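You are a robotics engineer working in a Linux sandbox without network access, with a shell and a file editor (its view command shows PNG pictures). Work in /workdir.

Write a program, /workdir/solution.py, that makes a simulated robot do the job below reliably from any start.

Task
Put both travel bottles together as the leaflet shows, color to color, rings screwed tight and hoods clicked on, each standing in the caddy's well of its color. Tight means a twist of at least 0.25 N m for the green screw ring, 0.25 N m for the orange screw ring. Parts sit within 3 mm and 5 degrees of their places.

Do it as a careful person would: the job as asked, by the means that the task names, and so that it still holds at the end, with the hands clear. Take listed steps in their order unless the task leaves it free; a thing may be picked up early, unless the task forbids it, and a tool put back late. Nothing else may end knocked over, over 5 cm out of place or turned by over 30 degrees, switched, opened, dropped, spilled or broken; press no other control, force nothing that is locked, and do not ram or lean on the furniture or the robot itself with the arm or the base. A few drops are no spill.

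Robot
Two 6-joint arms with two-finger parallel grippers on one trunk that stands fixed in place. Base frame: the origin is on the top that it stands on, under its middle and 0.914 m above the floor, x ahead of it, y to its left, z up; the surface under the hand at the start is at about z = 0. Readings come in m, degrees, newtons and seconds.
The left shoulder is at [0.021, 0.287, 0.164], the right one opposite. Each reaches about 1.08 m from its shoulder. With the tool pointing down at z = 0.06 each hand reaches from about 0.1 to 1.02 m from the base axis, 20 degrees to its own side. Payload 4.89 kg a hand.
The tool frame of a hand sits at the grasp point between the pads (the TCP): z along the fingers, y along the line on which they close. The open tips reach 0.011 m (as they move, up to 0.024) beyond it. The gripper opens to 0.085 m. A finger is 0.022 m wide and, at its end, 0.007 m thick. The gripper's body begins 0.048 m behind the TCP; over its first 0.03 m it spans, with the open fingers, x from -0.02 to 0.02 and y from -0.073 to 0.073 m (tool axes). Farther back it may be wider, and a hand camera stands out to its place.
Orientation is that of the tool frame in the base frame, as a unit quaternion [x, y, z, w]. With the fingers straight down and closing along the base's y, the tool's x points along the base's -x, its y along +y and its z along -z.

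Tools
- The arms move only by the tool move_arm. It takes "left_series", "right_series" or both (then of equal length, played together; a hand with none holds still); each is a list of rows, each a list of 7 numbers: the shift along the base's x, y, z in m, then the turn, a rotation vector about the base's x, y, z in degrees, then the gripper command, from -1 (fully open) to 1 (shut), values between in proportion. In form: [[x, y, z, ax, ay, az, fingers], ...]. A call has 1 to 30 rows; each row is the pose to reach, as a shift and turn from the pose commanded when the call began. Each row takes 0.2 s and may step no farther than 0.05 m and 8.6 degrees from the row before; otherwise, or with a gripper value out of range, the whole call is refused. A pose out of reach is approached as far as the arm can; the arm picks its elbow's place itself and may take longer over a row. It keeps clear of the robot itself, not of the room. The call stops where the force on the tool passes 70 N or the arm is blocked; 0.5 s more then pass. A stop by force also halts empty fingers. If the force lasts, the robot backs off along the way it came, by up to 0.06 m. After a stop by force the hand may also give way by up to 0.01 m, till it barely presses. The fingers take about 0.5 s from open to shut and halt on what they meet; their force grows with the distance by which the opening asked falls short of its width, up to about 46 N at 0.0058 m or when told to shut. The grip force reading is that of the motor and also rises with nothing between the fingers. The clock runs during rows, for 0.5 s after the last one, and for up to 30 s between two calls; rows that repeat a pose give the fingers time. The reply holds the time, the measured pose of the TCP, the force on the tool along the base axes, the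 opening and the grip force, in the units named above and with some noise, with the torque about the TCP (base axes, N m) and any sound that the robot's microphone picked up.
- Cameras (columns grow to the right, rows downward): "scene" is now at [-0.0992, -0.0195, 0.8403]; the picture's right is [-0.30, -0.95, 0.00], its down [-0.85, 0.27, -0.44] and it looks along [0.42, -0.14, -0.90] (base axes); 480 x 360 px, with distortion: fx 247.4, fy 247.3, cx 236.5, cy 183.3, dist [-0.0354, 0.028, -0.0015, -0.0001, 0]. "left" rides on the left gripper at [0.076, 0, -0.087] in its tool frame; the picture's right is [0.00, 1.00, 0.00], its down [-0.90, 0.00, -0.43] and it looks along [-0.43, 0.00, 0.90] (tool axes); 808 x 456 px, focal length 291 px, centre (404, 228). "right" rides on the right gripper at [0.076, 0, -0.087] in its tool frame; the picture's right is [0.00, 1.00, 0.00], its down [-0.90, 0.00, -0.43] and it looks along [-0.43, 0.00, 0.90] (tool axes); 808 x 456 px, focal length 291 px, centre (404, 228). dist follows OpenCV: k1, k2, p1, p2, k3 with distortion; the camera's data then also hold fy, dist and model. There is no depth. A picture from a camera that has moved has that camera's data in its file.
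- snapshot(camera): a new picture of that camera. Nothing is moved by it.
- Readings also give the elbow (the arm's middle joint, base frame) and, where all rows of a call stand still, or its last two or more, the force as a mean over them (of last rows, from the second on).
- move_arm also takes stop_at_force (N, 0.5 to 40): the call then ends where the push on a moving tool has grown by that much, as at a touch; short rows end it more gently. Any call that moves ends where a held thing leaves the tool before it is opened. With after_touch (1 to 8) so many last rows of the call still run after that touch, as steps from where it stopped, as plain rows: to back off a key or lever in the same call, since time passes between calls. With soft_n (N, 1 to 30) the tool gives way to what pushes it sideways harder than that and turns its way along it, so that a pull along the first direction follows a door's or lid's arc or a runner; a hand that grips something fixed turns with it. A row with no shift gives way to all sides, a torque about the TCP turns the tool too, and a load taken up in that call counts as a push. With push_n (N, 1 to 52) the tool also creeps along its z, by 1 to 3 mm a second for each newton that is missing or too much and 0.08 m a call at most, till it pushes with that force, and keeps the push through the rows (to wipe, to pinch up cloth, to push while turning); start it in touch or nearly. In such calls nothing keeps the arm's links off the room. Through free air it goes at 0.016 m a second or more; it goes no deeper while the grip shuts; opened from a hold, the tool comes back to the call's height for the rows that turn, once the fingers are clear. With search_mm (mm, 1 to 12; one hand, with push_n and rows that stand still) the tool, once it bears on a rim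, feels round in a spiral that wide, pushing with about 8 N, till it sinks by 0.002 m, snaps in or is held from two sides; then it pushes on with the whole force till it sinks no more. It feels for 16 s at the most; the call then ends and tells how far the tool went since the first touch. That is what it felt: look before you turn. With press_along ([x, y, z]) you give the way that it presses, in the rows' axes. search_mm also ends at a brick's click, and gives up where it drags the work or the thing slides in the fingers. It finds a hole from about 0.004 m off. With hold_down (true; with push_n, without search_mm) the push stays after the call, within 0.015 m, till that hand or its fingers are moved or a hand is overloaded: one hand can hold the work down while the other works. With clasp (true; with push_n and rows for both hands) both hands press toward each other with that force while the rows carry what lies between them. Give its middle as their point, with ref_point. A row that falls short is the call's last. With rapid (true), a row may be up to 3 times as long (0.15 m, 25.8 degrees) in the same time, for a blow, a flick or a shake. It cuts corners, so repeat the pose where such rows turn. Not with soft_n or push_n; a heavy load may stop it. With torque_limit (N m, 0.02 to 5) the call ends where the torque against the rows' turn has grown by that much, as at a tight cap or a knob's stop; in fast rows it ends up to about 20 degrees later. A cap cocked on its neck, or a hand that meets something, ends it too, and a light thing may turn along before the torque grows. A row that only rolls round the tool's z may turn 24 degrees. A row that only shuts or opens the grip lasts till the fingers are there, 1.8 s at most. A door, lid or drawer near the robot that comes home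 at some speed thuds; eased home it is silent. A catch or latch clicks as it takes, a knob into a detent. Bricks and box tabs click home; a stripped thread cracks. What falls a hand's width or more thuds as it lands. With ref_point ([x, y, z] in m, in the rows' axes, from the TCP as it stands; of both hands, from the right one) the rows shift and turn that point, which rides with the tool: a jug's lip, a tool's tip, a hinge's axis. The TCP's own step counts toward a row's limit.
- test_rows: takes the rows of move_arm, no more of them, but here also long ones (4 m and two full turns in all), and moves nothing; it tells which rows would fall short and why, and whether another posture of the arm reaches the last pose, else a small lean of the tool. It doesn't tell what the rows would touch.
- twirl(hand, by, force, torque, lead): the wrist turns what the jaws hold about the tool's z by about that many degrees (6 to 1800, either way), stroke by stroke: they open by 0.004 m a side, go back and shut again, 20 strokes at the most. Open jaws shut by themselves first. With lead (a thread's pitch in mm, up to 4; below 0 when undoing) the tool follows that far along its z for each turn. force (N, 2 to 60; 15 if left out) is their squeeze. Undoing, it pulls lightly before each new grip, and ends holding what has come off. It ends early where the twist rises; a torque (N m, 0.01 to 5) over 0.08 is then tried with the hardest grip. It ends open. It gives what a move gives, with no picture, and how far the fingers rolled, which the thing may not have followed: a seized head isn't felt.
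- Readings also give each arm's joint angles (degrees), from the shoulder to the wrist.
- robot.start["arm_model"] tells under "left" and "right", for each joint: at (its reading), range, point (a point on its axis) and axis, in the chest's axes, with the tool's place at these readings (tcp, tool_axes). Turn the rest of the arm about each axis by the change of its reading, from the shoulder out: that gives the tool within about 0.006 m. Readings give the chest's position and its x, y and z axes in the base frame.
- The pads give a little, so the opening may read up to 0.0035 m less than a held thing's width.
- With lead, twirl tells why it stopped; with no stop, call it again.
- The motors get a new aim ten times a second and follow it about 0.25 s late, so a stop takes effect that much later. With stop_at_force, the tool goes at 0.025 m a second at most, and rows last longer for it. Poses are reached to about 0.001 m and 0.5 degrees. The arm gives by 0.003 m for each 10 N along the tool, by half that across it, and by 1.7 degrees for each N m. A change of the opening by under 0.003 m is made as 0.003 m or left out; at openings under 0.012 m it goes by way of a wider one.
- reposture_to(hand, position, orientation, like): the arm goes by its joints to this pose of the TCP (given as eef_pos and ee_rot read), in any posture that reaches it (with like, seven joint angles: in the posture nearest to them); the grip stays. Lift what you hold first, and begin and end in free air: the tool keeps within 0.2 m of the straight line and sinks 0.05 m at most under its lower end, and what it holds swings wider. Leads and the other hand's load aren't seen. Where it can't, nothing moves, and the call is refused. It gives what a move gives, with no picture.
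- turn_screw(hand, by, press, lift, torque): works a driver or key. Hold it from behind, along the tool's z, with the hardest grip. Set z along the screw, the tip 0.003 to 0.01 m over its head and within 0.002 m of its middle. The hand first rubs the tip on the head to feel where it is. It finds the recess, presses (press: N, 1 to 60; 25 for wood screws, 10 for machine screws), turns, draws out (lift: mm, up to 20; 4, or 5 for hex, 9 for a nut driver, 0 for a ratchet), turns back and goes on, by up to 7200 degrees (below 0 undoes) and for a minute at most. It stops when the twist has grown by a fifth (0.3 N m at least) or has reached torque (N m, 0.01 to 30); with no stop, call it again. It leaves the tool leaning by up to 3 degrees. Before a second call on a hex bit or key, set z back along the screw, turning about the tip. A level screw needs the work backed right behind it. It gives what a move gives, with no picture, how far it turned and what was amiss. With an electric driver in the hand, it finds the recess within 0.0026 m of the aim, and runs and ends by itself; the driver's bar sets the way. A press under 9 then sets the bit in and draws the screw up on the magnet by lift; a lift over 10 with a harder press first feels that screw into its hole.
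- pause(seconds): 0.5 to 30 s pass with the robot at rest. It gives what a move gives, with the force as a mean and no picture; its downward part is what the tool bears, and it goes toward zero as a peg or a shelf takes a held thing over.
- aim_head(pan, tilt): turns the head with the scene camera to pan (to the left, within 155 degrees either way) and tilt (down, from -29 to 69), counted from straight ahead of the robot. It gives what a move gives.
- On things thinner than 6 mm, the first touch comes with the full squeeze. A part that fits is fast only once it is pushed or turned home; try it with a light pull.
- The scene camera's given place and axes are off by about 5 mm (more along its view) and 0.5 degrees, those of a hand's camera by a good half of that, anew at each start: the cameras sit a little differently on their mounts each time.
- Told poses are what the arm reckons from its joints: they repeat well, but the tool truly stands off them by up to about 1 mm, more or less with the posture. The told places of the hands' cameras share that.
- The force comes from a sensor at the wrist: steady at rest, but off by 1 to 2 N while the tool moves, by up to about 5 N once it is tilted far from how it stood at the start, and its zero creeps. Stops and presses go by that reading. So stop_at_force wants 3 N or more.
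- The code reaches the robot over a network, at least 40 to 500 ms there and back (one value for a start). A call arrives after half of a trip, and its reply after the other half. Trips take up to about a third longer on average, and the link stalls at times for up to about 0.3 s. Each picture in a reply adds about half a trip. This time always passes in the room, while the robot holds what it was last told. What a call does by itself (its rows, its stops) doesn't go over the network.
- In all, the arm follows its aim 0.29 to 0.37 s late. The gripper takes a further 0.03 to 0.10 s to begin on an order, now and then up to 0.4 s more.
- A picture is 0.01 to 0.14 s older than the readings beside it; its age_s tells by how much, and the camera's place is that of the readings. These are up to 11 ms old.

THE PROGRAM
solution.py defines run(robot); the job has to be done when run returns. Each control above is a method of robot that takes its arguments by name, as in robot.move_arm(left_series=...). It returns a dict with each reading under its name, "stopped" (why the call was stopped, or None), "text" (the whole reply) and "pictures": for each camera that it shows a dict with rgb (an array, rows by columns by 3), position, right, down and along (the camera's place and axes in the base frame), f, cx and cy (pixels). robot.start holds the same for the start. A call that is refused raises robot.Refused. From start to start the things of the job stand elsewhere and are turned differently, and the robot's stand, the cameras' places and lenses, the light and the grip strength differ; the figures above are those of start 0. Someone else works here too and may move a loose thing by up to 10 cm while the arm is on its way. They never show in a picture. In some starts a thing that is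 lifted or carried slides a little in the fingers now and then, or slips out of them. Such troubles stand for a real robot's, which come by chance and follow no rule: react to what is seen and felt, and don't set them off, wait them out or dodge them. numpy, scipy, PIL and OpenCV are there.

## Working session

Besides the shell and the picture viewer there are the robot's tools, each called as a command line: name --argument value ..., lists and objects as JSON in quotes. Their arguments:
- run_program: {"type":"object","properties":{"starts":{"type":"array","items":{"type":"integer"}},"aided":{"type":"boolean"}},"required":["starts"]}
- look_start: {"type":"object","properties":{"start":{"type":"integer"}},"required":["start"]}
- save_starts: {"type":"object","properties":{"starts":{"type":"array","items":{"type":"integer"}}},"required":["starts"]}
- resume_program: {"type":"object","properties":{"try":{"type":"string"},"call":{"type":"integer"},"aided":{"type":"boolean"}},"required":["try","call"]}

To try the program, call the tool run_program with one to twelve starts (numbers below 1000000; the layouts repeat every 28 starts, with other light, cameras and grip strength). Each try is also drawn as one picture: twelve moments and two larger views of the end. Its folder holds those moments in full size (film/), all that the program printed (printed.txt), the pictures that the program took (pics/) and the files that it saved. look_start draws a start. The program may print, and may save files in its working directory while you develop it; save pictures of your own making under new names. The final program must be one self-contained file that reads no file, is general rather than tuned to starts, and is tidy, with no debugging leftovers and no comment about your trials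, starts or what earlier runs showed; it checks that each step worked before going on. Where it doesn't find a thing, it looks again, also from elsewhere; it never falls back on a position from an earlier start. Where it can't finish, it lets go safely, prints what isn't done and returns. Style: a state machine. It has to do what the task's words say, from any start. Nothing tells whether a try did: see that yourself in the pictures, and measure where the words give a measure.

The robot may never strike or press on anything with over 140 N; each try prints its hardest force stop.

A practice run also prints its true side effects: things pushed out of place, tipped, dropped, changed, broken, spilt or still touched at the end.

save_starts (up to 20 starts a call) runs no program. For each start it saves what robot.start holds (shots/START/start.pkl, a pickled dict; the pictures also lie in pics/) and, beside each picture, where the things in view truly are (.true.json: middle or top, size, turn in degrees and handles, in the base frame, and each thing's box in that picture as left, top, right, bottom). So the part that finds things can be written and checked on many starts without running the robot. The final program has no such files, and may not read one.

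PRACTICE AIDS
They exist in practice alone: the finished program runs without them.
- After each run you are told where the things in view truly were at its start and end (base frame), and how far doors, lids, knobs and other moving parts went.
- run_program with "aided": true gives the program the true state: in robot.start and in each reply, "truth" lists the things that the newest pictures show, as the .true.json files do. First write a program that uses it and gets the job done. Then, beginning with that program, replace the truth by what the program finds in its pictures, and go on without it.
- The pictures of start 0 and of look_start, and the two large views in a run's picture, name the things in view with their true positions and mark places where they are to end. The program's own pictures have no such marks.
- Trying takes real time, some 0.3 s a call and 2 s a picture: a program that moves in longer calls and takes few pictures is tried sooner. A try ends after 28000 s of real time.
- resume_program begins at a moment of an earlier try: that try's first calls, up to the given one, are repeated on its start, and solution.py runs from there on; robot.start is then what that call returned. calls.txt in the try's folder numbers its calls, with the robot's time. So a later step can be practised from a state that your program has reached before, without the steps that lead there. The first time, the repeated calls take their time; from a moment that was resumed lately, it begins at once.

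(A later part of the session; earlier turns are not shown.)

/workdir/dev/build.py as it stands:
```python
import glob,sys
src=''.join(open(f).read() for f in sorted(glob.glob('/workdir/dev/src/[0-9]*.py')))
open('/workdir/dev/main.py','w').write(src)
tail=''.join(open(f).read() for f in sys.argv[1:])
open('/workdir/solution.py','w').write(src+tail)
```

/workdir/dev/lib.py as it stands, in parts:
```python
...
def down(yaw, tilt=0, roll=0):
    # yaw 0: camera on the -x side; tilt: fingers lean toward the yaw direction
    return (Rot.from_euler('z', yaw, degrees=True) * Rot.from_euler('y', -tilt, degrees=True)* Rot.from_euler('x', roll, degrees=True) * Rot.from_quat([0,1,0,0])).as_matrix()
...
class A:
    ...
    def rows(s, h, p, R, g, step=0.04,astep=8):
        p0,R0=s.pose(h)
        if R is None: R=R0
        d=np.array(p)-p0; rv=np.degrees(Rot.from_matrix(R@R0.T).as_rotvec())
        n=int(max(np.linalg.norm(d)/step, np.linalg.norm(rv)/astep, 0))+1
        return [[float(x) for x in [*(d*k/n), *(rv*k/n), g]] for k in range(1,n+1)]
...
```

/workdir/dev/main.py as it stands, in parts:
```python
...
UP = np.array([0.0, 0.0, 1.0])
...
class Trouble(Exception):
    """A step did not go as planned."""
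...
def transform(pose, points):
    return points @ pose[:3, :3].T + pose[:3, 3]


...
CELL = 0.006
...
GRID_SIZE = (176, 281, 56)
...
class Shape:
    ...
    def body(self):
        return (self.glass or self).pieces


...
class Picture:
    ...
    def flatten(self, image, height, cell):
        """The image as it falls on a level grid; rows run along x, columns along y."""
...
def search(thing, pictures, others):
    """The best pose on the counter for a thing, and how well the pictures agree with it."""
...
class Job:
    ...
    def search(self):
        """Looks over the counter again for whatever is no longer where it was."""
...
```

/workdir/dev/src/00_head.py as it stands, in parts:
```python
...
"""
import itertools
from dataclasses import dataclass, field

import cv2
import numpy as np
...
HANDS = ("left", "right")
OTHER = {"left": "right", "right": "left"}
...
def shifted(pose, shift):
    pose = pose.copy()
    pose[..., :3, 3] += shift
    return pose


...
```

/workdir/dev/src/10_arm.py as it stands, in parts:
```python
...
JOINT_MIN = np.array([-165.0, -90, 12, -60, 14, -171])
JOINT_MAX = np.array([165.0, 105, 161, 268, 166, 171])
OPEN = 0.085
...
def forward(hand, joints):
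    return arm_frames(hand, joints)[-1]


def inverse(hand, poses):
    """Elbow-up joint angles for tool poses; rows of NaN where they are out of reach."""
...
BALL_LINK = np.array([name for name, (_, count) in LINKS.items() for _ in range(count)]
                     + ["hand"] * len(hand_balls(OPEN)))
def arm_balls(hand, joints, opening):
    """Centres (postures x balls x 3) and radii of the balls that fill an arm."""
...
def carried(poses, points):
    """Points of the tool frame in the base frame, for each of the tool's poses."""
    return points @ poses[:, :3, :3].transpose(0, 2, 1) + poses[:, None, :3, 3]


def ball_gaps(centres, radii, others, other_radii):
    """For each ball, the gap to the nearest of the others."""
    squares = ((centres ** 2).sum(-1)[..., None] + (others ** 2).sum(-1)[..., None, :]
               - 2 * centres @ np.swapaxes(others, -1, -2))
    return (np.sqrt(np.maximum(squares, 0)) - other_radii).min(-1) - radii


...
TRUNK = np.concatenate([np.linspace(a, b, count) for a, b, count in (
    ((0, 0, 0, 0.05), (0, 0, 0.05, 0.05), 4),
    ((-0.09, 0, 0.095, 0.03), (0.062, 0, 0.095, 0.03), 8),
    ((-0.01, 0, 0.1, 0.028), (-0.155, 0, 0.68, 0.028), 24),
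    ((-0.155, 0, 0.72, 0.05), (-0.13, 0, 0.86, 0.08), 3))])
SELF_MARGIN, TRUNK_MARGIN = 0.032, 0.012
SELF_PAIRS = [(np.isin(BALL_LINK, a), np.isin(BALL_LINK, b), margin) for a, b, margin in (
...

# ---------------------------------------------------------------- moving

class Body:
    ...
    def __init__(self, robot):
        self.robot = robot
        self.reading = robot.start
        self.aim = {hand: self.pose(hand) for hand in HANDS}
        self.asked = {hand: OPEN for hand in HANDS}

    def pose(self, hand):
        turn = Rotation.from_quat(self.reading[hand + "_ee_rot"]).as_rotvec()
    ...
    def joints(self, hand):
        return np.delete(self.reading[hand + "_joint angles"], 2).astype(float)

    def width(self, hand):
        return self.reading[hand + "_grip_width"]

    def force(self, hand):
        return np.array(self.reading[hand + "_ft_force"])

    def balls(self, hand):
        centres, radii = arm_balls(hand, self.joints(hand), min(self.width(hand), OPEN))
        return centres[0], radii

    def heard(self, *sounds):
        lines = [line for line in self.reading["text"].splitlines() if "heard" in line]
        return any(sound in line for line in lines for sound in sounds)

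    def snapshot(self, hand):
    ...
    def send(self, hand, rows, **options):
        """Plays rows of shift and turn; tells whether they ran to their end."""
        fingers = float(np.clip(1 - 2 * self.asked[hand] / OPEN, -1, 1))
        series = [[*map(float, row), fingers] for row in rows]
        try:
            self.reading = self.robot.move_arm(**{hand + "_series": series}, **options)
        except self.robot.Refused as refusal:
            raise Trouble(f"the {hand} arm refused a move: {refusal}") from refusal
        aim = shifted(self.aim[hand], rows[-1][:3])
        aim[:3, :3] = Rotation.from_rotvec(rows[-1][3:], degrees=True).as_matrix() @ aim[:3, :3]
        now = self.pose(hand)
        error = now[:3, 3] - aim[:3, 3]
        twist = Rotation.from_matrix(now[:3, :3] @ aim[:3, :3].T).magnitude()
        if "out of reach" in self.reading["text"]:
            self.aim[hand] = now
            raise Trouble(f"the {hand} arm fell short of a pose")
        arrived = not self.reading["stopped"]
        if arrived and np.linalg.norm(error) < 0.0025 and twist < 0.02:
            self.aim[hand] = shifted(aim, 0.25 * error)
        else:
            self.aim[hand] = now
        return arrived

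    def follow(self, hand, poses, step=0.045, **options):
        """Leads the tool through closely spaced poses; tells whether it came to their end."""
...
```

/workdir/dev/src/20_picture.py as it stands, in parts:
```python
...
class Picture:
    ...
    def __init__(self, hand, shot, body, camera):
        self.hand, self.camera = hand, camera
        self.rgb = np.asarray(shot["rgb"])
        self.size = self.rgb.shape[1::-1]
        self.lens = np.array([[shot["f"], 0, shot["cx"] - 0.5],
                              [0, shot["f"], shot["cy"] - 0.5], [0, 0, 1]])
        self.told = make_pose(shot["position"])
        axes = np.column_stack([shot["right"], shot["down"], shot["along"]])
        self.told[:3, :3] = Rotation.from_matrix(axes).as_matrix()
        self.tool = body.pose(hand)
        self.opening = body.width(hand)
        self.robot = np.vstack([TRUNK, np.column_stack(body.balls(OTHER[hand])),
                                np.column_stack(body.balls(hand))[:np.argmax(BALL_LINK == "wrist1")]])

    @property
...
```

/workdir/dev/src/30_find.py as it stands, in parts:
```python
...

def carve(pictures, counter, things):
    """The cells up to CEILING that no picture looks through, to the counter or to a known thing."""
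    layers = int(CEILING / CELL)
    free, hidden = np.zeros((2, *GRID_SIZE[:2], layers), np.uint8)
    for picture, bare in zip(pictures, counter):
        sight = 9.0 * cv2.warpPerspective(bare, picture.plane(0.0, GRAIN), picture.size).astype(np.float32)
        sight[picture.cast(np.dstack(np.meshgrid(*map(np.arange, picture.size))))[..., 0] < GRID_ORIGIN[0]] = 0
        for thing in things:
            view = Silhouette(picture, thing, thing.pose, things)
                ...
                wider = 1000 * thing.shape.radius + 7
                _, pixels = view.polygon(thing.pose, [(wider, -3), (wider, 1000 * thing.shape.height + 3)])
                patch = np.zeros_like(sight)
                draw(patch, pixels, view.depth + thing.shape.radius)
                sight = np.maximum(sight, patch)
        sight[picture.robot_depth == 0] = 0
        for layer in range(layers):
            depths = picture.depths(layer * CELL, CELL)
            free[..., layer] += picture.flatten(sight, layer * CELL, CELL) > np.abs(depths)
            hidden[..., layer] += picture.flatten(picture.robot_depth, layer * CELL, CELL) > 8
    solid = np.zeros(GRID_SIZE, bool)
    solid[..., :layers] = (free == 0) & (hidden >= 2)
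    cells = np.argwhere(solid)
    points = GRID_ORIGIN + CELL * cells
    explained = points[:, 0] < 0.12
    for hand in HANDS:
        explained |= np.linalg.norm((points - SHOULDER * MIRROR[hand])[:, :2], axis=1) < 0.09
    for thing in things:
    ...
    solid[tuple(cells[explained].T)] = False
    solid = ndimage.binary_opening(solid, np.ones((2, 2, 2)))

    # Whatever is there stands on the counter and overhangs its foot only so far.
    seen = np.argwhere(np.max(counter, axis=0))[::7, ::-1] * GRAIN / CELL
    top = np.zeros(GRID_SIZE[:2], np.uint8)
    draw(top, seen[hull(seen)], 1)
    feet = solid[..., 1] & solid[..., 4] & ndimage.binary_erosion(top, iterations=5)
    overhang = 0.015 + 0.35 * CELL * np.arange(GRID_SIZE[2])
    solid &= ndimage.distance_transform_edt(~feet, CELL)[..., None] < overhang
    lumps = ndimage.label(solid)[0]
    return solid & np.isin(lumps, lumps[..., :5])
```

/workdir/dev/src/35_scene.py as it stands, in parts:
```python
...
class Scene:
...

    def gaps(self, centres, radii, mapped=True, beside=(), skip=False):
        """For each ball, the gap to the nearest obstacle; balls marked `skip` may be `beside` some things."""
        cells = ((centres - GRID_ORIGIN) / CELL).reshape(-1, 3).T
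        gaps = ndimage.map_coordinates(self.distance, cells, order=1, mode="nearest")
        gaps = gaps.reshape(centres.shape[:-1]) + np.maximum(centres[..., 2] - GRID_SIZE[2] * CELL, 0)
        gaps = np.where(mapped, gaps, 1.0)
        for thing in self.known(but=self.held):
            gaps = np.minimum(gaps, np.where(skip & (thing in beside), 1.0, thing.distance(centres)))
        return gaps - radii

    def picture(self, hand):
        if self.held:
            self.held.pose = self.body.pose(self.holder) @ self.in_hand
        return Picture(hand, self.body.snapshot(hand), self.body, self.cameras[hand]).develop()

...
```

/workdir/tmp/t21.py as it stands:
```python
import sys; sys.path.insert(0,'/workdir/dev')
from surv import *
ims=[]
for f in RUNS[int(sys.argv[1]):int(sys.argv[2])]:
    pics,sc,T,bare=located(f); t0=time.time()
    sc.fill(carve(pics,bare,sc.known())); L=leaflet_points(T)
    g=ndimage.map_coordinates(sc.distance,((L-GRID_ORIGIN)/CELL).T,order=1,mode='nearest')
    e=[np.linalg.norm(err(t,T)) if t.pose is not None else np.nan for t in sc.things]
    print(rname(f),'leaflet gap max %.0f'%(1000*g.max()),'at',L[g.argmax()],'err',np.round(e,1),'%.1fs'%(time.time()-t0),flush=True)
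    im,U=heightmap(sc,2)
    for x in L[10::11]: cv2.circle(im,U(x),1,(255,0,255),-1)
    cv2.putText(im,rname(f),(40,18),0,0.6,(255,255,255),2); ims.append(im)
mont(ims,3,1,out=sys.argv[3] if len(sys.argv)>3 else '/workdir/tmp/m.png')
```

```bash
cd /workdir && cp -r dev/src dev/src_old && python3 - <<'E'
import re
p='dev/src/10_arm.py'; s=open(p).read()
a=s.index('SELF_MARGIN, TRUNK_MARGIN'); b=s.index('# ---------------------------------------------------------------- moving')
s=s[:a]+'''

def links(*names):
    return np.isin(BALL_LINK, names)


# The distances that the arms keep from the robot itself.
TRUNK_MARGIN = np.where(links("elbow"), 0.022, 0.015)
OTHER_ARM_MARGIN = np.where(links("foot", "shoulder"), 0.036, 0.06)
OWN_ARM_MARGINS = ((links("hand"), links("foot", "shoulder", "upper", "fore"), 0.033),
                   (links("wrist1", "wrist2", "wrist3"), links("foot", "shoulder", "upper"), 0.04))


def robot_gap(hand, joints, other_arm):
    """Room to spare between an arm and the rest of the robot, for each posture."""
    centres, radii = arm_balls(hand, joints, OPEN)
    gaps = np.minimum(ball_gaps(centres, radii, TRUNK[:, :3], TRUNK[:, 3]) - TRUNK_MARGIN,
                      ball_gaps(centres, radii, other_arm[:, :3], other_arm[:, 3] + OTHER_ARM_MARGIN))
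    own = [ball_gaps(centres[:, a], radii[a], centres[:, b], radii[b]) - margin for a, b, margin in OWN_ARM_MARGINS]
    return np.hstack([gaps[:, ~links("foot")], *own]).min(1)


def standing_arm(hand, joints):
    """The balls (x, y, z, radius) of an arm in one posture."""
    centres, radii = arm_balls(hand, joints, OPEN)
    return np.column_stack([centres[0], radii])


'''+s[b:]
s=s.replace('''    def balls(self, hand):
        centres, radii = arm_balls(hand, self.joints(hand), min(self.width(hand), OPEN))
        return centres[0], radii

    def heard(self, *sounds):
        lines = [line for line in self.reading["text"].splitlines() if "heard" in line]
        return any(sound in line for line in lines for sound in sounds)
''','''    def balls(self, hand):
        return standing_arm(hand, self.joints(hand))
''')
s=s.replace('''        self.asked = {hand: OPEN for hand in HANDS}
''','''        self.asked = {hand: OPEN for hand in HANDS}
        self.clicks = 0
''')
s=s.replace('''        aim = shifted(self.aim[hand], rows[-1][:3])
''','''        self.clicks += bool(re.search(r"heard.*(snap|click)", self.reading["text"]))
        aim = shifted(self.aim[hand], rows[-1][:3])
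''')
open(p,'w').write(s)
p='dev/src/00_head.py'; s=open(p).read()
s=s.replace('import itertools\n','import itertools\nimport re\nfrom contextlib import suppress\n')
open(p,'w').write(s)
p='dev/src/20_picture.py'; s=open(p).read()
s=s.replace('''        self.robot = np.vstack([TRUNK, np.column_stack(body.balls(OTHER[hand])),
                                np.column_stack(body.balls(hand))[:np.argmax(BALL_LINK == "wrist1")]])
''','''        self.robot = np.vstack([TRUNK, body.balls(OTHER[hand]), body.balls(hand)[:np.argmax(links("wrist1"))]])
''')
open(p,'w').write(s)
E
grep -h -A12 "grey teat" runs/022_start7/log.txt | grep -E "w (28|29|27)" | cut -c1-220 | head -14; grep -h -A14 "^   grey teat" runs/022_start[3456]/log.txt runs/022_start1[029]/log.txt | grep -E "w (28|29|27)" | sed 's/.* w /w /' | cut -c1-14 | sort | uniq -c; grep -h -B2 -A6 "left the tool" runs/022_start{1,2,8,11}*/log.txt | cut -c1-200 | head -40; ls runs | grep 022
```

```text
   #127 t267 r n2 [0.0 0.0 0.0]  -> 532.4 -285.7 30.4 F 0.3 0.5 0.8 Tz 0.00 w 28.4 g 2 q6 -55
   #128 t269 r n6 [-13.3 -16.0 77.2]  -> 518.8 -302.3 107.5 F 0.5 0.8 -0.1 Tz -0.04 w 28.7 g 2 q6 -58
   #130 t273 r n12 [-300.1 198.5 116.0]  -> 218.6 -103.4 223.5 F 0.5 0.3 -0.1 Tz 0.04 w 28.7 g 2 q6 -57
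   #132 t275 r n1 [0.1 0.0 -0.0]  -> 219.0 -103.3 223.3 F 0.6 0.0 0.0 Tz 0.04 w 28.4 g 2 q6 -57
   #133 t279 r n15 [-0.0 -0.0 -74.0] {'stop_at_force': 6.0} -> 219.4 -103.1 149.1 F 0.3 0.2 0.2 Tz 0.02 w 28.4 g 2 q6 -57
   #134 t281 r n3 [-0.1 -0.1 -5.9] {'stop_at_force': 6.0} -> 219.3 -103.2 143.3 F 0.0 -0.2 0.2 Tz 0.01 w 28.4 g 2 q6 -57
   #145 t304 l n2 [0.0 0.0 0.0]  -> 54.0 263.8 30.7 F 0.0 0.2 -0.2 Tz 0.07 w 28.7 g 3 q6 -30
   #146 t306 l n6 [-6.9 -39.5 69.2]  -> 47.0 223.8 99.4 F 0.3 0.4 -1.0 Tz 0.09 w 28.7 g 2 q6 -26
   #148 t310 l n10 [189.8 -233.4 124.0]  -> 237.3 -9.8 223.2 F 0.3 0.5 -1.4 Tz 0.09 w 28.4 g 2 q6 -28 stopped in row 10 (left hand): the held thing left the tool; the commanded pose is now the measured one
   #151 t312 l n1 [-0.4 1.6 0.5]  -> 237.1 -8.6 224.0 F 0.2 0.4 -1.3 Tz 0.09 w 28.4 g 2 q6 -28
   #152 t316 l n15 [-0.1 0.1 -74.1] {'stop_at_force': 6.0} -> 237.4 -8.4 149.3 F -0.1 0.0 -1.1 Tz 0.07 w 28.4 g 2 q6 -28
   #153 t318 l n3 [-0.1 0.0 -5.9] {'stop_at_force': 6.0} -> 236.4 -8.1 143.5 F 0.6 -0.2 -0.3 Tz 0.10 w 28.4 g 2 q6 -28
      1 w 27.7 g 2 q6 
      1 w 27.7 g 3 q6 
      2 w 28.0 g 0 q6 
      2 w 28.1 g 2 q6 
      1 w 28.3 g 0 q6 
      4 w 28.3 g 2 q6 
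      3 w 28.3 g 3 q6 
      4 w 28.4 g 2 q6 
      4 w 28.4 g 3 q6 
      1 w 28.5 g 1 q6 
      3 w 28.5 g 2 q6 
      1 w 28.8 g 0 q6 
      2 w 28.9 g 0 q6 
      3 w 28.9 g 2 q6 
      2 w 28.9 g 3 q6 
   fit green bottle dof 5 ok score 0.58 -> 0.66 moved 0.4 -0.0 -2.3 tilt 1.3 ERR 0.1 -0.9 -2.3 tilt 0 yaw -76.0
CARRY #50 real 168
   #51 t103 l n10 [291.0 129.6 6.4]  -> 281.0 67.7 159.9 F -0.4 -0.5 0.0 Tz 0.01 w 50.1 g 0 q6 24 stopped in row 4 (left hand): the held thing left the tool; the commanded pose is now the measured one
TROUBLE the left arm was stopped on its way: stopped in row 4 (left hand): the held thing left the tool; the commanded pose is now the measured one
RECOVER #51 real 171
   pic 22 #52
   fit green bottle dof 5 FAILED score -1.00 -> -1.00 moved 0.0 0.0 0.0 tilt 0.1 ERR 116.8 74.5 109.2 tilt 90 yaw -41.0
   #53 t105 l n2 [0.0 0.0 0.0]  -> 280.8 68.0 159.6 F -0.5 -0.3 0.1 Tz 0.00 w 66.0 g 0 q6 24
CHOOSE #53 real 174
SEARCH #53 real 174
--
   fit grey teat dof 2 ok score 0.77 -> 0.80 moved 1.6 0.4 0.0 tilt 0.0 ERR 1.6 0.4 0.0 tilt 0 yaw 130.0
   #141 t292 r n1 [-0.1 -0.0 0.1] {'stop_at_force': 6.0} -> 139.3 -316.6 30.2 F 0.6 2.1 -0.2 Tz 0.09 w 60.3 g 0 q6 157
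   #142 t295 r n2 [0.0 0.0 0.0]  -> 139.3 -316.5 30.4 F 0.6 2.1 -0.5 Tz 0.08 w 28.5 g 2 q6 157 stopped in row 2 (right hand): the held thing left the tool; the commanded pose is now the measured one
   #143 t297 r n6 [30.4 25.7 69.4]  -> 169.1 -290.7 99.8 F 0.4 1.9 -1.0 Tz 0.09 w 28.5 g 2 q6 161
   pic 46 #144
   fit grey teat dof 5 ok score 0.73 -> 0.76 moved 1.8 0.1 1.2 tilt 11.2 ERR 1.6 -0.1 1.6 tilt 0 yaw 130.0
CARRY #144 real 442
   #145 t301 r n10 [155.2 247.6 123.6]  -> 324.4 -42.8 223.3 F 0.1 1.6 -0.4 Tz 0.06 w 28.5 g 2 q6 165
SEAT #145 real 447
--
   fit grey teat dof 2 ok score 0.88 -> 0.94 moved 1.3 -0.4 0.0 tilt 0.0 ERR 1.3 -0.5 0.0 tilt 0 yaw 143.0
   #147 t281 l n1 [-0.1 0.1 -0.1] {'stop_at_force': 6.0} -> 43.0 237.1 29.5 F 1.0 -0.3 0.0 Tz 0.06 w 60.1 g 0 q6 152
   #148 t283 l n2 [0.0 0.0 0.0]  -> 43.0 236.9 29.9 F 0.7 -0.3 -0.1 Tz 0.05 w 28.9 g 2 q6 152 stopped in row 2 (left hand): the held thing left the tool; the commanded pose is now the measured one
   #149 t284 l n6 [0.0 0.5 80.2]  -> 42.6 237.7 109.7 F 1.0 -0.5 -0.2 Tz 0.04 w 28.3 g 2 q6 152
   pic 47 #150
   fit grey teat dof 5 ok score 0.83 -> 0.83 moved -0.3 0.0 -0.2 tilt 3.5 ERR 0.3 0.8 -0.4 tilt 0 yaw 142.0
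CARRY #150 real 424
   #151 t288 l n13 [371.5 -140.2 112.9]  -> 415.1 97.6 223.3 F 0.2 -0.7 -0.4 Tz -0.02 w 28.3 g 2 q6 151
SEAT #151 real 430
022_start0
022_start1
022_start10
022_start12
022_start19
022_start2
022_start3
022_start4
022_start5
022_start6
022_start7
022_start9grep: runs/022_start8*/log.txt: No such file or directory
grep: runs/022_start11*/log.txt: No such file or directory
```

```bash
cd /workdir && grep -H -B6 -A8 -E "w (28|27)\.[0-9] g [01] " runs/022_*/log.txt | cut -c10-210 | head -70
```

```text
start0/log.txt-   pic 32 #92
start0/log.txt-   fit blue vent dof 5 ok score 0.77 -> 0.80 moved 0.7 -1.1 -4.1 tilt 1.2 ERR 0.9 -1.2 -3.6 tilt 1 yaw -10.0
start0/log.txt-   fit green bottle dof 2 FAILED score 0.15 -> 0.15 moved 0.0 0.0 0.0 tilt 0.0 ERR -0.0 -0.0 -0.5 tilt 0 yaw 55.0
start0/log.txt-   #93 t170 l n1 [-0.1 0.0 0.0]  -> 227.3 -71.2 220.0 F 0.0 0.4 0.5 Tz 0.02 w 12.7 g 26 q6 -24
start0/log.txt-   #94 t174 l n15 [-0.0 -0.0 -74.0] {'stop_at_force': 6.0} -> 227.1 -71.5 146.0 F 0.3 0.4 0.8 Tz 0.00 w 12.7 g 26 q6 -24
start0/log.txt-   #95 t176 l n4 [0.0 0.1 -6.0] {'stop_at_force': 6.0} -> 227.1 -71.4 139.9 F 0.4 0.9 2.8 Tz -0.01 w 12.7 g 26 q6 -24
start0/log.txt:   #96 t177 l n2 [0.0 0.0 0.0]  -> 227.1 -71.4 139.8 F 0.1 0.5 0.9 Tz -0.01 w 28.5 g 0 q6 -24
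start0/log.txt:   #97 t179 l n6 [0.0 0.0 80.0]  -> 226.7 -71.2 220.0 F 0.2 -0.1 -0.3 Tz -0.02 w 28.5 g 0 q6 -24
start0/log.txt-VERIFY #97 real 284
start0/log.txt-   pic 33 #98
start0/log.txt-   fit blue vent dof 2 ok score 0.95 -> 0.97 moved 0.6 0.7 0.0 tilt 0.0 ERR 0.6 0.7 0.5 tilt 0 yaw -10.0
start0/log.txt-CHOOSE #98 real 285
start0/log.txt-APPROACH #98 real 286
start0/log.txt-   blue vent 574.8 -191.7 36.5 tilt 0 right lean 15 park -18.0 cost 1.8
start0/log.txt:   #99 t184 l n15 [234.6 533.8 169.1]  -> 461.1 463.3 389.5 F 1.5 1.1 0.0 Tz 0.10 w 28.5 g 0 q6 -14
start0/log.txt-   #100 t186 r n9 [89.8 270.9 -223.3]  -> 551.3 -192.1 165.9 F -0.4 0.0 1.1 Tz -0.02 w 36.3 g 0 q6 12
start0/log.txt-   pic 34 #101
start0/log.txt-   fit blue vent dof 2 ok score 0.90 -> 0.92 moved -0.9 0.2 0.0 tilt 0.0 ERR -1.1 0.5 0.5 tilt 0 yaw -57.0
start0/log.txt-GRASP #101 real 294
start0/log.txt-   #102 t188 r n1 [0.2 -0.2 -0.0]  -> 551.5 -191.5 165.9 F -0.5 0.1 0.9 Tz -0.01 w 36.3 g 0 q6 12
start0/log.txt-   #103 t192 r n17 [20.7 -0.1 -77.3] {'stop_at_force': 6.0} -> 572.2 -192.2 88.3 F -1.1 0.3 1.5 Tz -0.01 w 36.3 g 0 q6 11
start0/log.txt-   pic 35 #104
start0/log.txt-   fit blue vent dof 2 ok score 0.81 -> 0.82 moved -1.5 -0.1 0.0 tilt 0.0 ERR -1.5 -0.1 0.5 tilt 0 yaw -57.0

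start0/log.txt-   pic 37 #112
start0/log.txt-   fit blue vent dof 5 ok score 0.84 -> 0.86 moved 1.8 0.8 -2.8 tilt 1.6 ERR 1.7 0.9 -2.6 tilt 0 yaw -27.0
start0/log.txt-   fit orange bottle dof 2 FAILED score 0.27 -> 0.27 moved 0.0 0.0 0.0 tilt 0.0 ERR 0.0 -0.0 -0.5 tilt 0 yaw 95.0
start0/log.txt-   #113 t202 r n1 [0.1 -0.1 0.1]  -> 305.6 -13.3 221.4 F -0.5 -0.1 0.7 Tz -0.01 w 12.7 g 28 q6 14
start0/log.txt-   #114 t205 r n15 [0.0 -0.1 -74.0] {'stop_at_force': 6.0} -> 306.1 -13.2 148.2 F -0.8 -0.2 0.6 Tz -0.01 w 12.7 g 28 q6 14
start0/log.txt-   #115 t207 r n4 [-0.1 -0.1 -6.2] {'stop_at_force': 6.0} -> 305.7 -14.2 141.7 F -0.9 -0.1 0.5 Tz -0.02 w 12.7 g 28 q6 14
start0/log.txt:   #116 t208 r n2 [0.0 0.0 0.0]  -> 305.7 -14.2 141.7 F -1.1 0.0 0.8 Tz -0.03 w 28.5 g 0 q6 14
start0/log.txt:   #117 t210 r n6 [0.0 0.3 79.9]  -> 305.8 -13.6 221.1 F -0.8 -0.4 0.3 Tz -0.02 w 28.5 g 0 q6 14
start0/log.txt-VERIFY #117 real 327
start0/log.txt-   pic 38 #118
start0/log.txt-   fit blue vent dof 2 ok score 0.93 -> 0.95 moved -0.2 -1.0 0.0 tilt 0.0 ERR -0.1 -0.0 0.5 tilt 0 yaw -27.0
start0/log.txt-CHOOSE #118 real 328
start0/log.txt-APPROACH #118 real 332
start0/log.txt-   grey teat 207.9 133.4 20.0 tilt 0 right lean 0 park -18.0 cost 0.6
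start0/log.txt-   #119 t216 r n7 [-97.9 147.0 -113.4]  -> 207.6 133.7 107.8 F 0.4 -0.2 0.9 Tz 0.00 w 60.5 g 0 q6 -18
start0/log.txt-   pic 39 #120

start10/log.txt-   pic 32 #90
start10/log.txt-   fit blue vent dof 5 ok score 0.80 -> 0.90 moved 1.6 -0.6 -3.0 tilt 0.8 ERR 1.9 -0.5 -2.6 tilt 0 yaw -158.0
start10/log.txt-   fit green bottle dof 2 FAILED score 0.15 -> 0.15 moved 0.0 0.0 0.0 tilt 0.0 ERR -0.0 0.0 -0.5 tilt 0 yaw 37.0
start10/log.txt-   #91 t158 r n1 [-0.1 -0.0 0.0]  -> 295.0 61.2 219.9 F 0.3 0.0 0.5 Tz 0.01 w 13.0 g 24 q6 -10
start10/log.txt-   #92 t161 r n15 [-0.1 -0.0 -74.0] {'stop_at_force': 6.0} -> 294.8 61.1 145.5 F -0.1 -0.3 0.4 Tz 0.00 w 13.0 g 24 q6 -10
start10/log.txt-   #93 t163 r n3 [-0.1 -0.0 -5.9] {'stop_at_force': 6.0} -> 294.8 61.3 140.0 F 0.0 0.8 0.9 Tz 0.00 w 13.0 g 24 q6 -10
start10/log.txt:   #94 t164 r n2 [0.0 0.0 0.0]  -> 294.8 61.3 139.9 F 0.5 0.8 0.3 Tz -0.01 w 28.8 g 0 q6 -10
start10/log.txt:   #95 t166 r n6 [-0.1 -0.1 80.0]  -> 294.1 60.6 220.5 F 0.3 -0.2 -0.5 Tz 0.00 w 28.8 g 0 q6 -10
start10/log.txt-VERIFY #95 real 254
start10/log.txt-   pic 33 #96
start10/log.txt-   fit blue vent dof 2 ok score 0.91 -> 0.99 moved 1.1 -1.7 0.0 tilt 0.0 ERR 1.1 -1.7 0.5 tilt 0 yaw -158.0
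start10/log.txt-CHOOSE #96 real 255
start10/log.txt-APPROACH #96 real 258
start10/log.txt-   blue vent 202.0 -170.0 36.5 tilt 0 right lean 0 park -18.0 cost 0.5
start10/log.txt-   #97 t170 r n6 [-92.4 -230.9 -53.6]  -> 201.3 -169.6 166.0 F 0.6 -0.6 0.0 Tz 0.00 w 35.6 g 0 q6 -17
start10/log.txt-   pic 34 #98

start10/log.txt-   pic 37 #109
start10/log.txt-   fit blue vent dof 5 ok score 0.78 -> 0.86 moved 1.6 0.2 -3.2 tilt 1.3 ERR 1.7 0.5 -2.9 tilt 1 yaw 151.0
start10/log.txt-   fit orange bottle dof 2 FAILED score 0.16 -> 0.16 moved 0.0 0.0 0.0 tilt 0.0 ERR -0.0 -0.0 -0.5 tilt 0 yaw 108.0
start10/log.txt-   #110 t185 r n1 [-0.0 -0.0 0.0]  -> 289.9 -38.6 219.8 F 0.1 -0.3 -0.1 Tz 0.01 w 13.0 g 25 q6 -19
start10/log.txt-   #111 t189 r n15 [0.0 -0.0 -73.9] {'stop_at_force': 6.0} -> 290.0 -38.3 146.3 F -0.2 -0.4 -0.2 Tz 0.00 w 13.0 g 24 q6 -19
start10/log.txt-   #112 t190 r n4 [0.0 -0.1 -6.1] {'stop_at_force': 6.0} -> 290.2 -39.1 140.1 F 0.4 -0.5 1.2 Tz 0.00 w 13.0 g 25 q6 -19
start10/log.txt:   #113 t192 r n2 [0.0 0.0 0.0]  -> 290.2 -39.0 140.1 F 0.2 -0.3 0.6 Tz 0.00 w 28.8 g 0 q6 -19
start10/log.txt:   #114 t194 r n6 [-0.0 0.2 80.0]  -> 290.1 -39.2 219.4 F 0.4 0.0 -0.9 Tz -0.02 w 28.8 g 0 q6 -19
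start10/log.txt-VERIFY #114 real 293
start10/log.txt-   pic 38 #115
start10/log.txt-   fit blue vent dof 2 ok score 0.94 -> 0.99 moved 0.8 -1.5 0.0 tilt 0.0 ERR 0.7 -1.5 0.5 tilt 0 yaw 151.0
start10/log.txt-CHOOSE #115 real 294
```

```bash
cd /workdir && cat > dev/src/40_plan.py <<'E'
# ---------------------------------------------------------------- clear ways

ROOMY = 0.025           # the gap to obstacles that is kept wherever there is room for it
SHUNNED = 15            # degrees round a posture at which an arm came to grief
# Added to the map's distances: the lower links keep out of the mapped area by themselves,
# and the outer ones keep further off because the map may miss thin corners.
MAP_SLACK = np.select([links("foot", "shoulder", "upper"), links("hand")], [1.0, 0.0], -0.015)


def joint_line(a, b):
    return np.linspace(a, b, int(np.abs(b - a).max() / 1.5) + 2)


def load_balls(shape, in_hand):
    """Balls (x, y, z, radius) in the tool frame that fill a held part."""
    radii, heights = np.array(shape.balls).T / 1000
    return np.column_stack([transform(in_hand, heights[:, None] * UP), radii])


class Planner:
    """Finds clear ways for one arm while the other stands still."""

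    def __init__(self, body, scene):
        self.body, self.scene = body, scene
        self.random = np.random.default_rng(0)
        self.shunned = []       # pairs of a hand and a posture

    def allowed(self, hand, joints):
        near = [np.abs(joints - posture).max(1) < SHUNNED for side, posture in self.shunned if side == hand]
        return ~np.any(near, axis=0)

    def gaps(self, hand, joints, openings, other_arm, load=None, beside=()):
        """Per posture, the room to spare from the robot and the counter, and the gap to all else."""
        spare, gaps = [robot_gap(hand, joints, other_arm)], []
        for opening in openings:
            centres, radii = arm_balls(hand, joints, opening)
            spare.append(10 * (centres[..., 2] - radii - 0.008 * (radii > 0.006))[:, ~links("foot")].min(1))
            room = self.scene.gaps(centres, radii, MAP_SLACK, beside, links("hand"))
            gaps.append((room + (ROOMY - 0.012) * links("shoulder"))[:, ~links("foot")].min(1))
        if load is not None:
            points, own = carried(forward(hand, joints), load[:, :3]), ~links("hand", "wrist3")
            robot = np.vstack([TRUNK, other_arm])
            gaps += [self.scene.gaps(points, load[:, 3], 0.0, beside, True).min(1),
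                     ball_gaps(points, load[:, 3], robot[:, :3], robot[:, 3]).min(1),
                     ball_gaps(points, load[:, 3], centres[:, own], radii[own]).min(1)]
        return np.min(spare, axis=0), np.min(gaps, axis=0)

    def route(self, hand, start, goal, opening, other_arm, load=None):
        """The postures at the corners of a clear way from start to goal, or None."""
        ends = np.array([start, goal])
        end_spare, end_gap = self.gaps(hand, ends, [opening], other_arm, load)
        if not (end_spare[1] > -0.003 and end_gap[1] > 0):
            return None
        end_poses = forward(hand, ends)

        def clear(joints):
            spare, gap = self.gaps(hand, joints, [opening], other_arm, load)
            poses = forward(hand, joints)
            away = np.linalg.norm(poses[:, None, :3, 3] - end_poses[:, :3, 3], axis=2)
            roomy = gap >= np.minimum((end_gap + 0.25 * away).min(1), ROOMY) - 0.003
            safe = spare >= np.minimum((end_spare + 0.05 * away).min(1), 0.008) - 0.002
            high = poses[:, 2, 3] > min(end_poses[:, 2, 3].min(), 0.16) - 0.02
            return roomy & safe & high & (self.allowed(hand, joints) | (away.min(1) < 0.05))

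        def link(a, b):
            return clear(joint_line(a, b)).all()

        return self.over_the_top(hand, ends, link) or self.roundabout(ends, clear, link)

    @staticmethod
    def over_the_top(hand, ends, link):
        """The direct way, or the lowest one that rises, crosses and comes down."""
        poses = forward(hand, ends)
        for height in (0, *np.arange(poses[:, 2, 3].min() + 0.03, 0.5, 0.04)):
            rise = np.maximum(height - poses[:, 2, 3], 0)
            raised = inverse(hand, shifted(poses, rise[:, None] * UP))
            stops = [ends[0], *raised[rise > 0], ends[1]]
            if not np.isnan(stops).any() and all(link(a, b) for a, b in zip(stops, stops[1:])):
                return stops
        return None

    def roundabout(self, ends, clear, link):
        """Grows a random tree from each end until they meet, then cuts the corners."""
        trees = [[[end]] for end in ends]
        low = np.maximum(ends.min(0) - 45, JOINT_MIN)
        high = np.minimum(ends.max(0) + 45, JOINT_MAX)
        for turn in range(500):
            target = self.random.uniform(low, high)
            tips = []
            for side in (turn % 2, 1 - turn % 2):
                branch = min(trees[side], key=lambda way: np.abs(way[-1] - target).sum())
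                line = joint_line(branch[-1], target)
                free = clear(line)
                reached = len(line) if free.all() else int(np.argmin(free))
                if reached < 4 and not free.all():
                    break
                target = line[reached - 1]
                trees[side].append(branch + [target])
                tips.append(target)
            if len(tips) == 2 and np.allclose(*tips):
                stops = trees[0][-1] + trees[1][-1][-2::-1]
                short, at = [stops[0]], 0
                while at < len(stops) - 1:
                    at = next(k for k in range(len(stops) - 1, at, -1)
                              if k == at + 1 or link(stops[at], stops[k]))
                    short.append(stops[at])
                return short
        return None

    def travel(self, hand, goal):
        """Takes an arm, with what it holds, to a posture; tells whether there was a way."""
        body, scene = self.body, self.scene
        if np.abs(body.joints(hand) - goal).max() < 1:
            return True
        load = load_balls(scene.held.shape, scene.in_hand) if scene.holder == hand else None
        opening = max(body.width(hand), body.asked[hand])
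        stops = self.route(hand, body.joints(hand), goal, opening, body.balls(OTHER[hand]), load)
        for a, b in zip(stops or [], (stops or [])[1:]):
            try:
                if not body.follow(hand, forward(hand, joint_line(a, b))[1:], 0.045 if load is None else 0.035):
                    raise Trouble(f"the {hand} arm was stopped on its way: {body.reading['stopped']}")
            except Trouble:
                if load is None or body.gripping(hand):
                    self.shunned.append((hand, body.joints(hand) + (b - a) * SHUNNED / np.abs(b - a).max()))
                raise
        return stops is not None


E
python3 - <<'E'
p='dev/src/10_arm.py'; s=open(p).read()
s=s.replace('''    def force(self, hand):
''','''    def gripping(self, hand):
        return self.reading[hand + "_gripper_force"] > 0.8

    def force(self, hand):
''')
open(p,'w').write(s)
E
grep -h "fell short\|out of reach" runs/022_*/log.txt | cut -c1-330 | sort | uniq | head -8
```

```text
   #104 t202 r n17 [0.1 -0.1 -80.1] {'stop_at_force': 6.0} -> 140.0 -241.6 93.1 F 0.8 -0.2 0.1 Tz 0.01 w 36.7 g 0 q6 -147 right hand out of reach, approached as far as the arm can: row 17 (row 17: the arm would meet the robot's body; short by 0.007 m and 0.0 degrees)
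   #110 t212 r n16 [0.1 0.1 -79.8] {'stop_at_force': 6.0} -> 139.7 -242.5 104.0 F 0.5 0.0 1.0 Tz 0.01 w 36.7 g 0 q6 -158 right hand out of reach, approached as far as the arm can: row 14 (row 14: the arm would meet the robot's body; short by 0.007 m and 0.0 degrees)
   #115 t222 r n16 [-0.0 -0.0 -79.9] {'stop_at_force': 6.0} -> 140.6 -241.9 100.5 F 0.0 -0.1 0.2 Tz 0.02 w 36.4 g 0 q6 -158 right hand out of reach, approached as far as the arm can: row 14 (row 14: the arm would meet the robot's body; short by 0.004 m and 0.0 degrees)
   #120 t232 r n17 [-0.0 -0.1 -80.1] {'stop_at_force': 6.0} -> 139.7 -241.7 103.6 F 0.1 -0.5 0.4 Tz 0.02 w 36.4 g 0 q6 -157 right hand out of reach, approached as far as the arm can: row 15 (row 15: the arm would meet the robot's body; short by 0.007 m and 0.0 degrees)
   #125 t242 r n16 [0.0 0.0 -79.8] {'stop_at_force': 6.0} -> 140.1 -242.2 102.6 F 0.2 -0.2 0.5 Tz 0.02 w 36.4 g 0 q6 -158 right hand out of reach, approached as far as the arm can: row 14 (row 14: the arm would meet the robot's body; short by 0.006 m and 0.0 degrees)
   #130 t251 r n16 [0.0 0.0 -79.9] {'stop_at_force': 6.0} -> 140.2 -241.7 99.8 F 0.3 -0.3 0.3 Tz 0.00 w 36.4 g 0 q6 -157 right hand out of reach, approached as far as the arm can: row 14 (row 14: the arm would meet the robot's body; short by 0.003 m and 0.0 degrees)
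   #135 t260 r n16 [0.0 -0.0 -79.9] {'stop_at_force': 6.0} -> 139.9 -241.9 107.5 F -0.1 -0.2 0.6 Tz 0.02 w 36.4 g 0 q6 -158 right hand out of reach, approached as far as the arm can: row 13 (row 13: the arm would meet the robot's body; short by 0.006 m and 0.0 degrees)
   #155 t274 l n17 [-232.1 -618.5 -121.1]  -> 249.2 -144.2 270.2 F 0.0 1.2 -0.6 Tz 0.00 w 78.4 g 0 q6 -56 left hand out of reach, approached as far as the arm can: row 17 (row 17: the arm would meet the other arm; short by 0.023 m and 3.0 degrees)
```

```bash
cd /workdir && python3 - <<'E'
p='dev/src/30_find.py'; s=open(p).read()
a=s.index('def carve(')
carve=s[a:]; s=s[:a]
open(p,'w').write(s)
carve=carve.replace('''            free[..., layer] += picture.flatten(sight, layer * CELL, CELL) > np.abs(depths)
''','''            through = (picture.flatten(sight, layer * CELL, CELL) > np.abs(depths)).astype(np.uint8)
            # Higher up, a sheet thinner than a cell must not slip between the cells.
            free[..., layer] += cv2.erode(through, None) if layer * CELL > 0.08 else through
''').replace("overhang = 0.015 + 0.35 * CELL","overhang = 0.015 + 0.5 * CELL")
open('dev/src/32_carve.py','w').write(carve)
p='dev/src/35_scene.py'; s=open(p).read()
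s=s.replace('''    def gaps(self, centres, radii, mapped=True, beside=(), skip=False):''','''    def gaps(self, centres, radii, slack=0.0, beside=(), skip=False):''')
s=s.replace('''        gaps = gaps.reshape(centres.shape[:-1]) + np.maximum(centres[..., 2] - GRID_SIZE[2] * CELL, 0)
        gaps = np.where(mapped, gaps, 1.0)
''','''        gaps = gaps.reshape(centres.shape[:-1]) + np.maximum(centres[..., 2] - GRID_SIZE[2] * CELL, 0) + slack
''')
open(p,'w').write(s)
E
python3 dev/build.py dev/tail_log.py && rm -f tmp/loc_*.pkl && (timeout 560 python3 tmp/t21.py 0 13 tmp/m.png > tmp/a.txt 2>&1 & timeout 560 python3 tmp/t21.py 13 25 tmp/m2.png > tmp/b.txt 2>&1; wait; cat tmp/a.txt tmp/b.txt)
```

```text
017_start0 leaflet gap max 46 at [0.3906 0.0123 0.    ] err [0.5 0.3 0.6 1.  0.7 0.6 0.6 0.7 0.8 0.9 0.6 0.4] 1.5s
018_start1 leaflet gap max 21 at [0.3325 0.672  0.    ] err [1.1 0.6 1.3 0.8 1.2 0.7 0.9 0.5 0.9 1.2 0.8 0.8] 1.4s
018_start3 leaflet gap max 20 at [0.3875 0.257  0.    ] err [1.4 1.3 1.8 1.7 1.1 1.6 0.9 1.1 1.2 1.4 1.4 1.6] 1.4s
018_start4 leaflet gap max 26 at [0.3223 0.2127 0.    ] err [0.9 0.8 1.5 1.1 1.8 1.5 2.1 1.3 1.3 0.9 1.  1.9] 1.3s
018_start5 leaflet gap max 36 at [ 0.3951 -0.0015  0.    ] err [1.3 0.6 1.8 1.6 0.7 1.3 0.8 1.3 1.8 1.5 1.1 1.8] 1.4s
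018_start6 leaflet gap max 18 at [0.3872 0.5295 0.    ] err [0.3 0.2 0.7 1.  1.1 0.2 0.9 0.8 0.5 0.8 1.1 0.8] 1.3s
018_start7 leaflet gap max 20 at [0.3155 0.074  0.    ] err [  1.2   0.5 223.    1.  163.4   0.9   nan   0.9   0.8   1.6   0.4   1.4] 1.4s
018_start8 leaflet gap max 49 at [0.4622 0.0161 0.265 ] err [1.  1.2 1.2 1.1 1.  1.2 0.9 1.3 0.9 0.8 0.2 1.3] 1.4s
018_start11 leaflet gap max 25 at [0.3651 0.2053 0.    ] err [1.  0.4 0.7 0.5 0.1 0.3 0.9 0.6 0.7 0.5 0.4 0.6] 1.5s
018_start19 leaflet gap max 21 at [0.5065 0.4962 0.265 ] err [1.4 1.3 1.2 1.9 1.1 1.3 1.5 1.1 1.5 1.8 1.1 1.6] 1.5s
018_start21 leaflet gap max 23 at [0.3468 0.3017 0.    ] err [  1.2   0.9 284.7   1.1   nan   1.    1.4   1.3   1.3   0.9   0.7   1.2] 1.6s
018_start25 leaflet gap max 25 at [0.3155 0.274  0.    ] err [  0.5   0.2 348.2   0.6   nan   1.4   0.9   0.8   1.    1.2   0.6   0.8] 1.7s
018_start26 leaflet gap max 23 at [0.5454 0.5857 0.265 ] err [1.2 1.  0.9 1.5 1.7 1.6 2.  1.4 1.2 1.  1.6 1. ] 1.6s
022_start0 leaflet gap max 45 at [0.3906 0.0123 0.    ] err [0.6 0.3 0.5 0.8 0.7 0.6 0.6 0.5 0.7 0.8 0.3 0.2] 1.5s
022_start1 leaflet gap max 45 at [0.3325 0.315  0.    ] err [0.8 0.4 1.  1.6 1.2 0.9 1.  0.6 1.2 0.7 0.8 0.7] 1.5s
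022_start2 leaflet gap max 25 at [0.3118 0.1377 0.    ] err [0.2 0.8 1.3 0.5 0.6 1.  0.6 0.7 0.8 0.8 0.6 0.8] 1.5s
022_start3 leaflet gap max 32 at [0.3875 0.11   0.    ] err [1.3 1.2 1.9 1.8 1.2 1.5 0.9 1.1 1.5 1.4 1.5 1.6] 1.5s
022_start4 leaflet gap max 40 at [0.3208 0.1287 0.    ] err [0.8 0.7 1.4 0.9 1.9 1.5 1.7 1.2 1.3 0.9 0.9 1.9] 1.6s
022_start5 leaflet gap max 33 at [ 0.3951 -0.0015  0.    ] err [1.2 0.7 1.9 1.4 0.9 1.3 1.3 1.2 1.7 1.  1.6 1.1] 1.5s
022_start6 leaflet gap max 21 at [0.3997 0.1727 0.    ] err [0.3 0.1 0.7 0.8 0.9 0.2 1.1 0.6 0.5 0.7 0.9 1. ] 1.5s
022_start7 leaflet gap max 27 at [0.3155 0.074  0.    ] err [1.1 0.4 1.  1.1 0.7 0.9 1.1 0.8 0.9 1.6 0.6 1.4] 1.7s
022_start9 leaflet gap max 24 at [0.346  0.1569 0.    ] err [1.2 1.5 1.1 1.6 0.9 0.5 1.  1.6 1.  0.9 1.6 1.5] 1.6s
022_start10 leaflet gap max 22 at [0.3472 0.3243 0.    ] err [  0.5   0.6 538.4   1.2   nan   1.2   1.2   0.8   1.5   0.9   1.6   0.6] 1.6s
022_start12 leaflet gap max 25 at [0.5398 0.5103 0.265 ] err [0.3 0.2 0.9 1.3 1.  1.1 0.8 1.1 1.2 0.6 0.3 0.6] 1.6s
022_start19 leaflet gap max 23 at [0.5065 0.4962 0.265 ] err [1.4 1.3 1.2 1.9 1.  1.3 1.5 1.1 1.5 1.9 1.1 1.3] 1.8s
```

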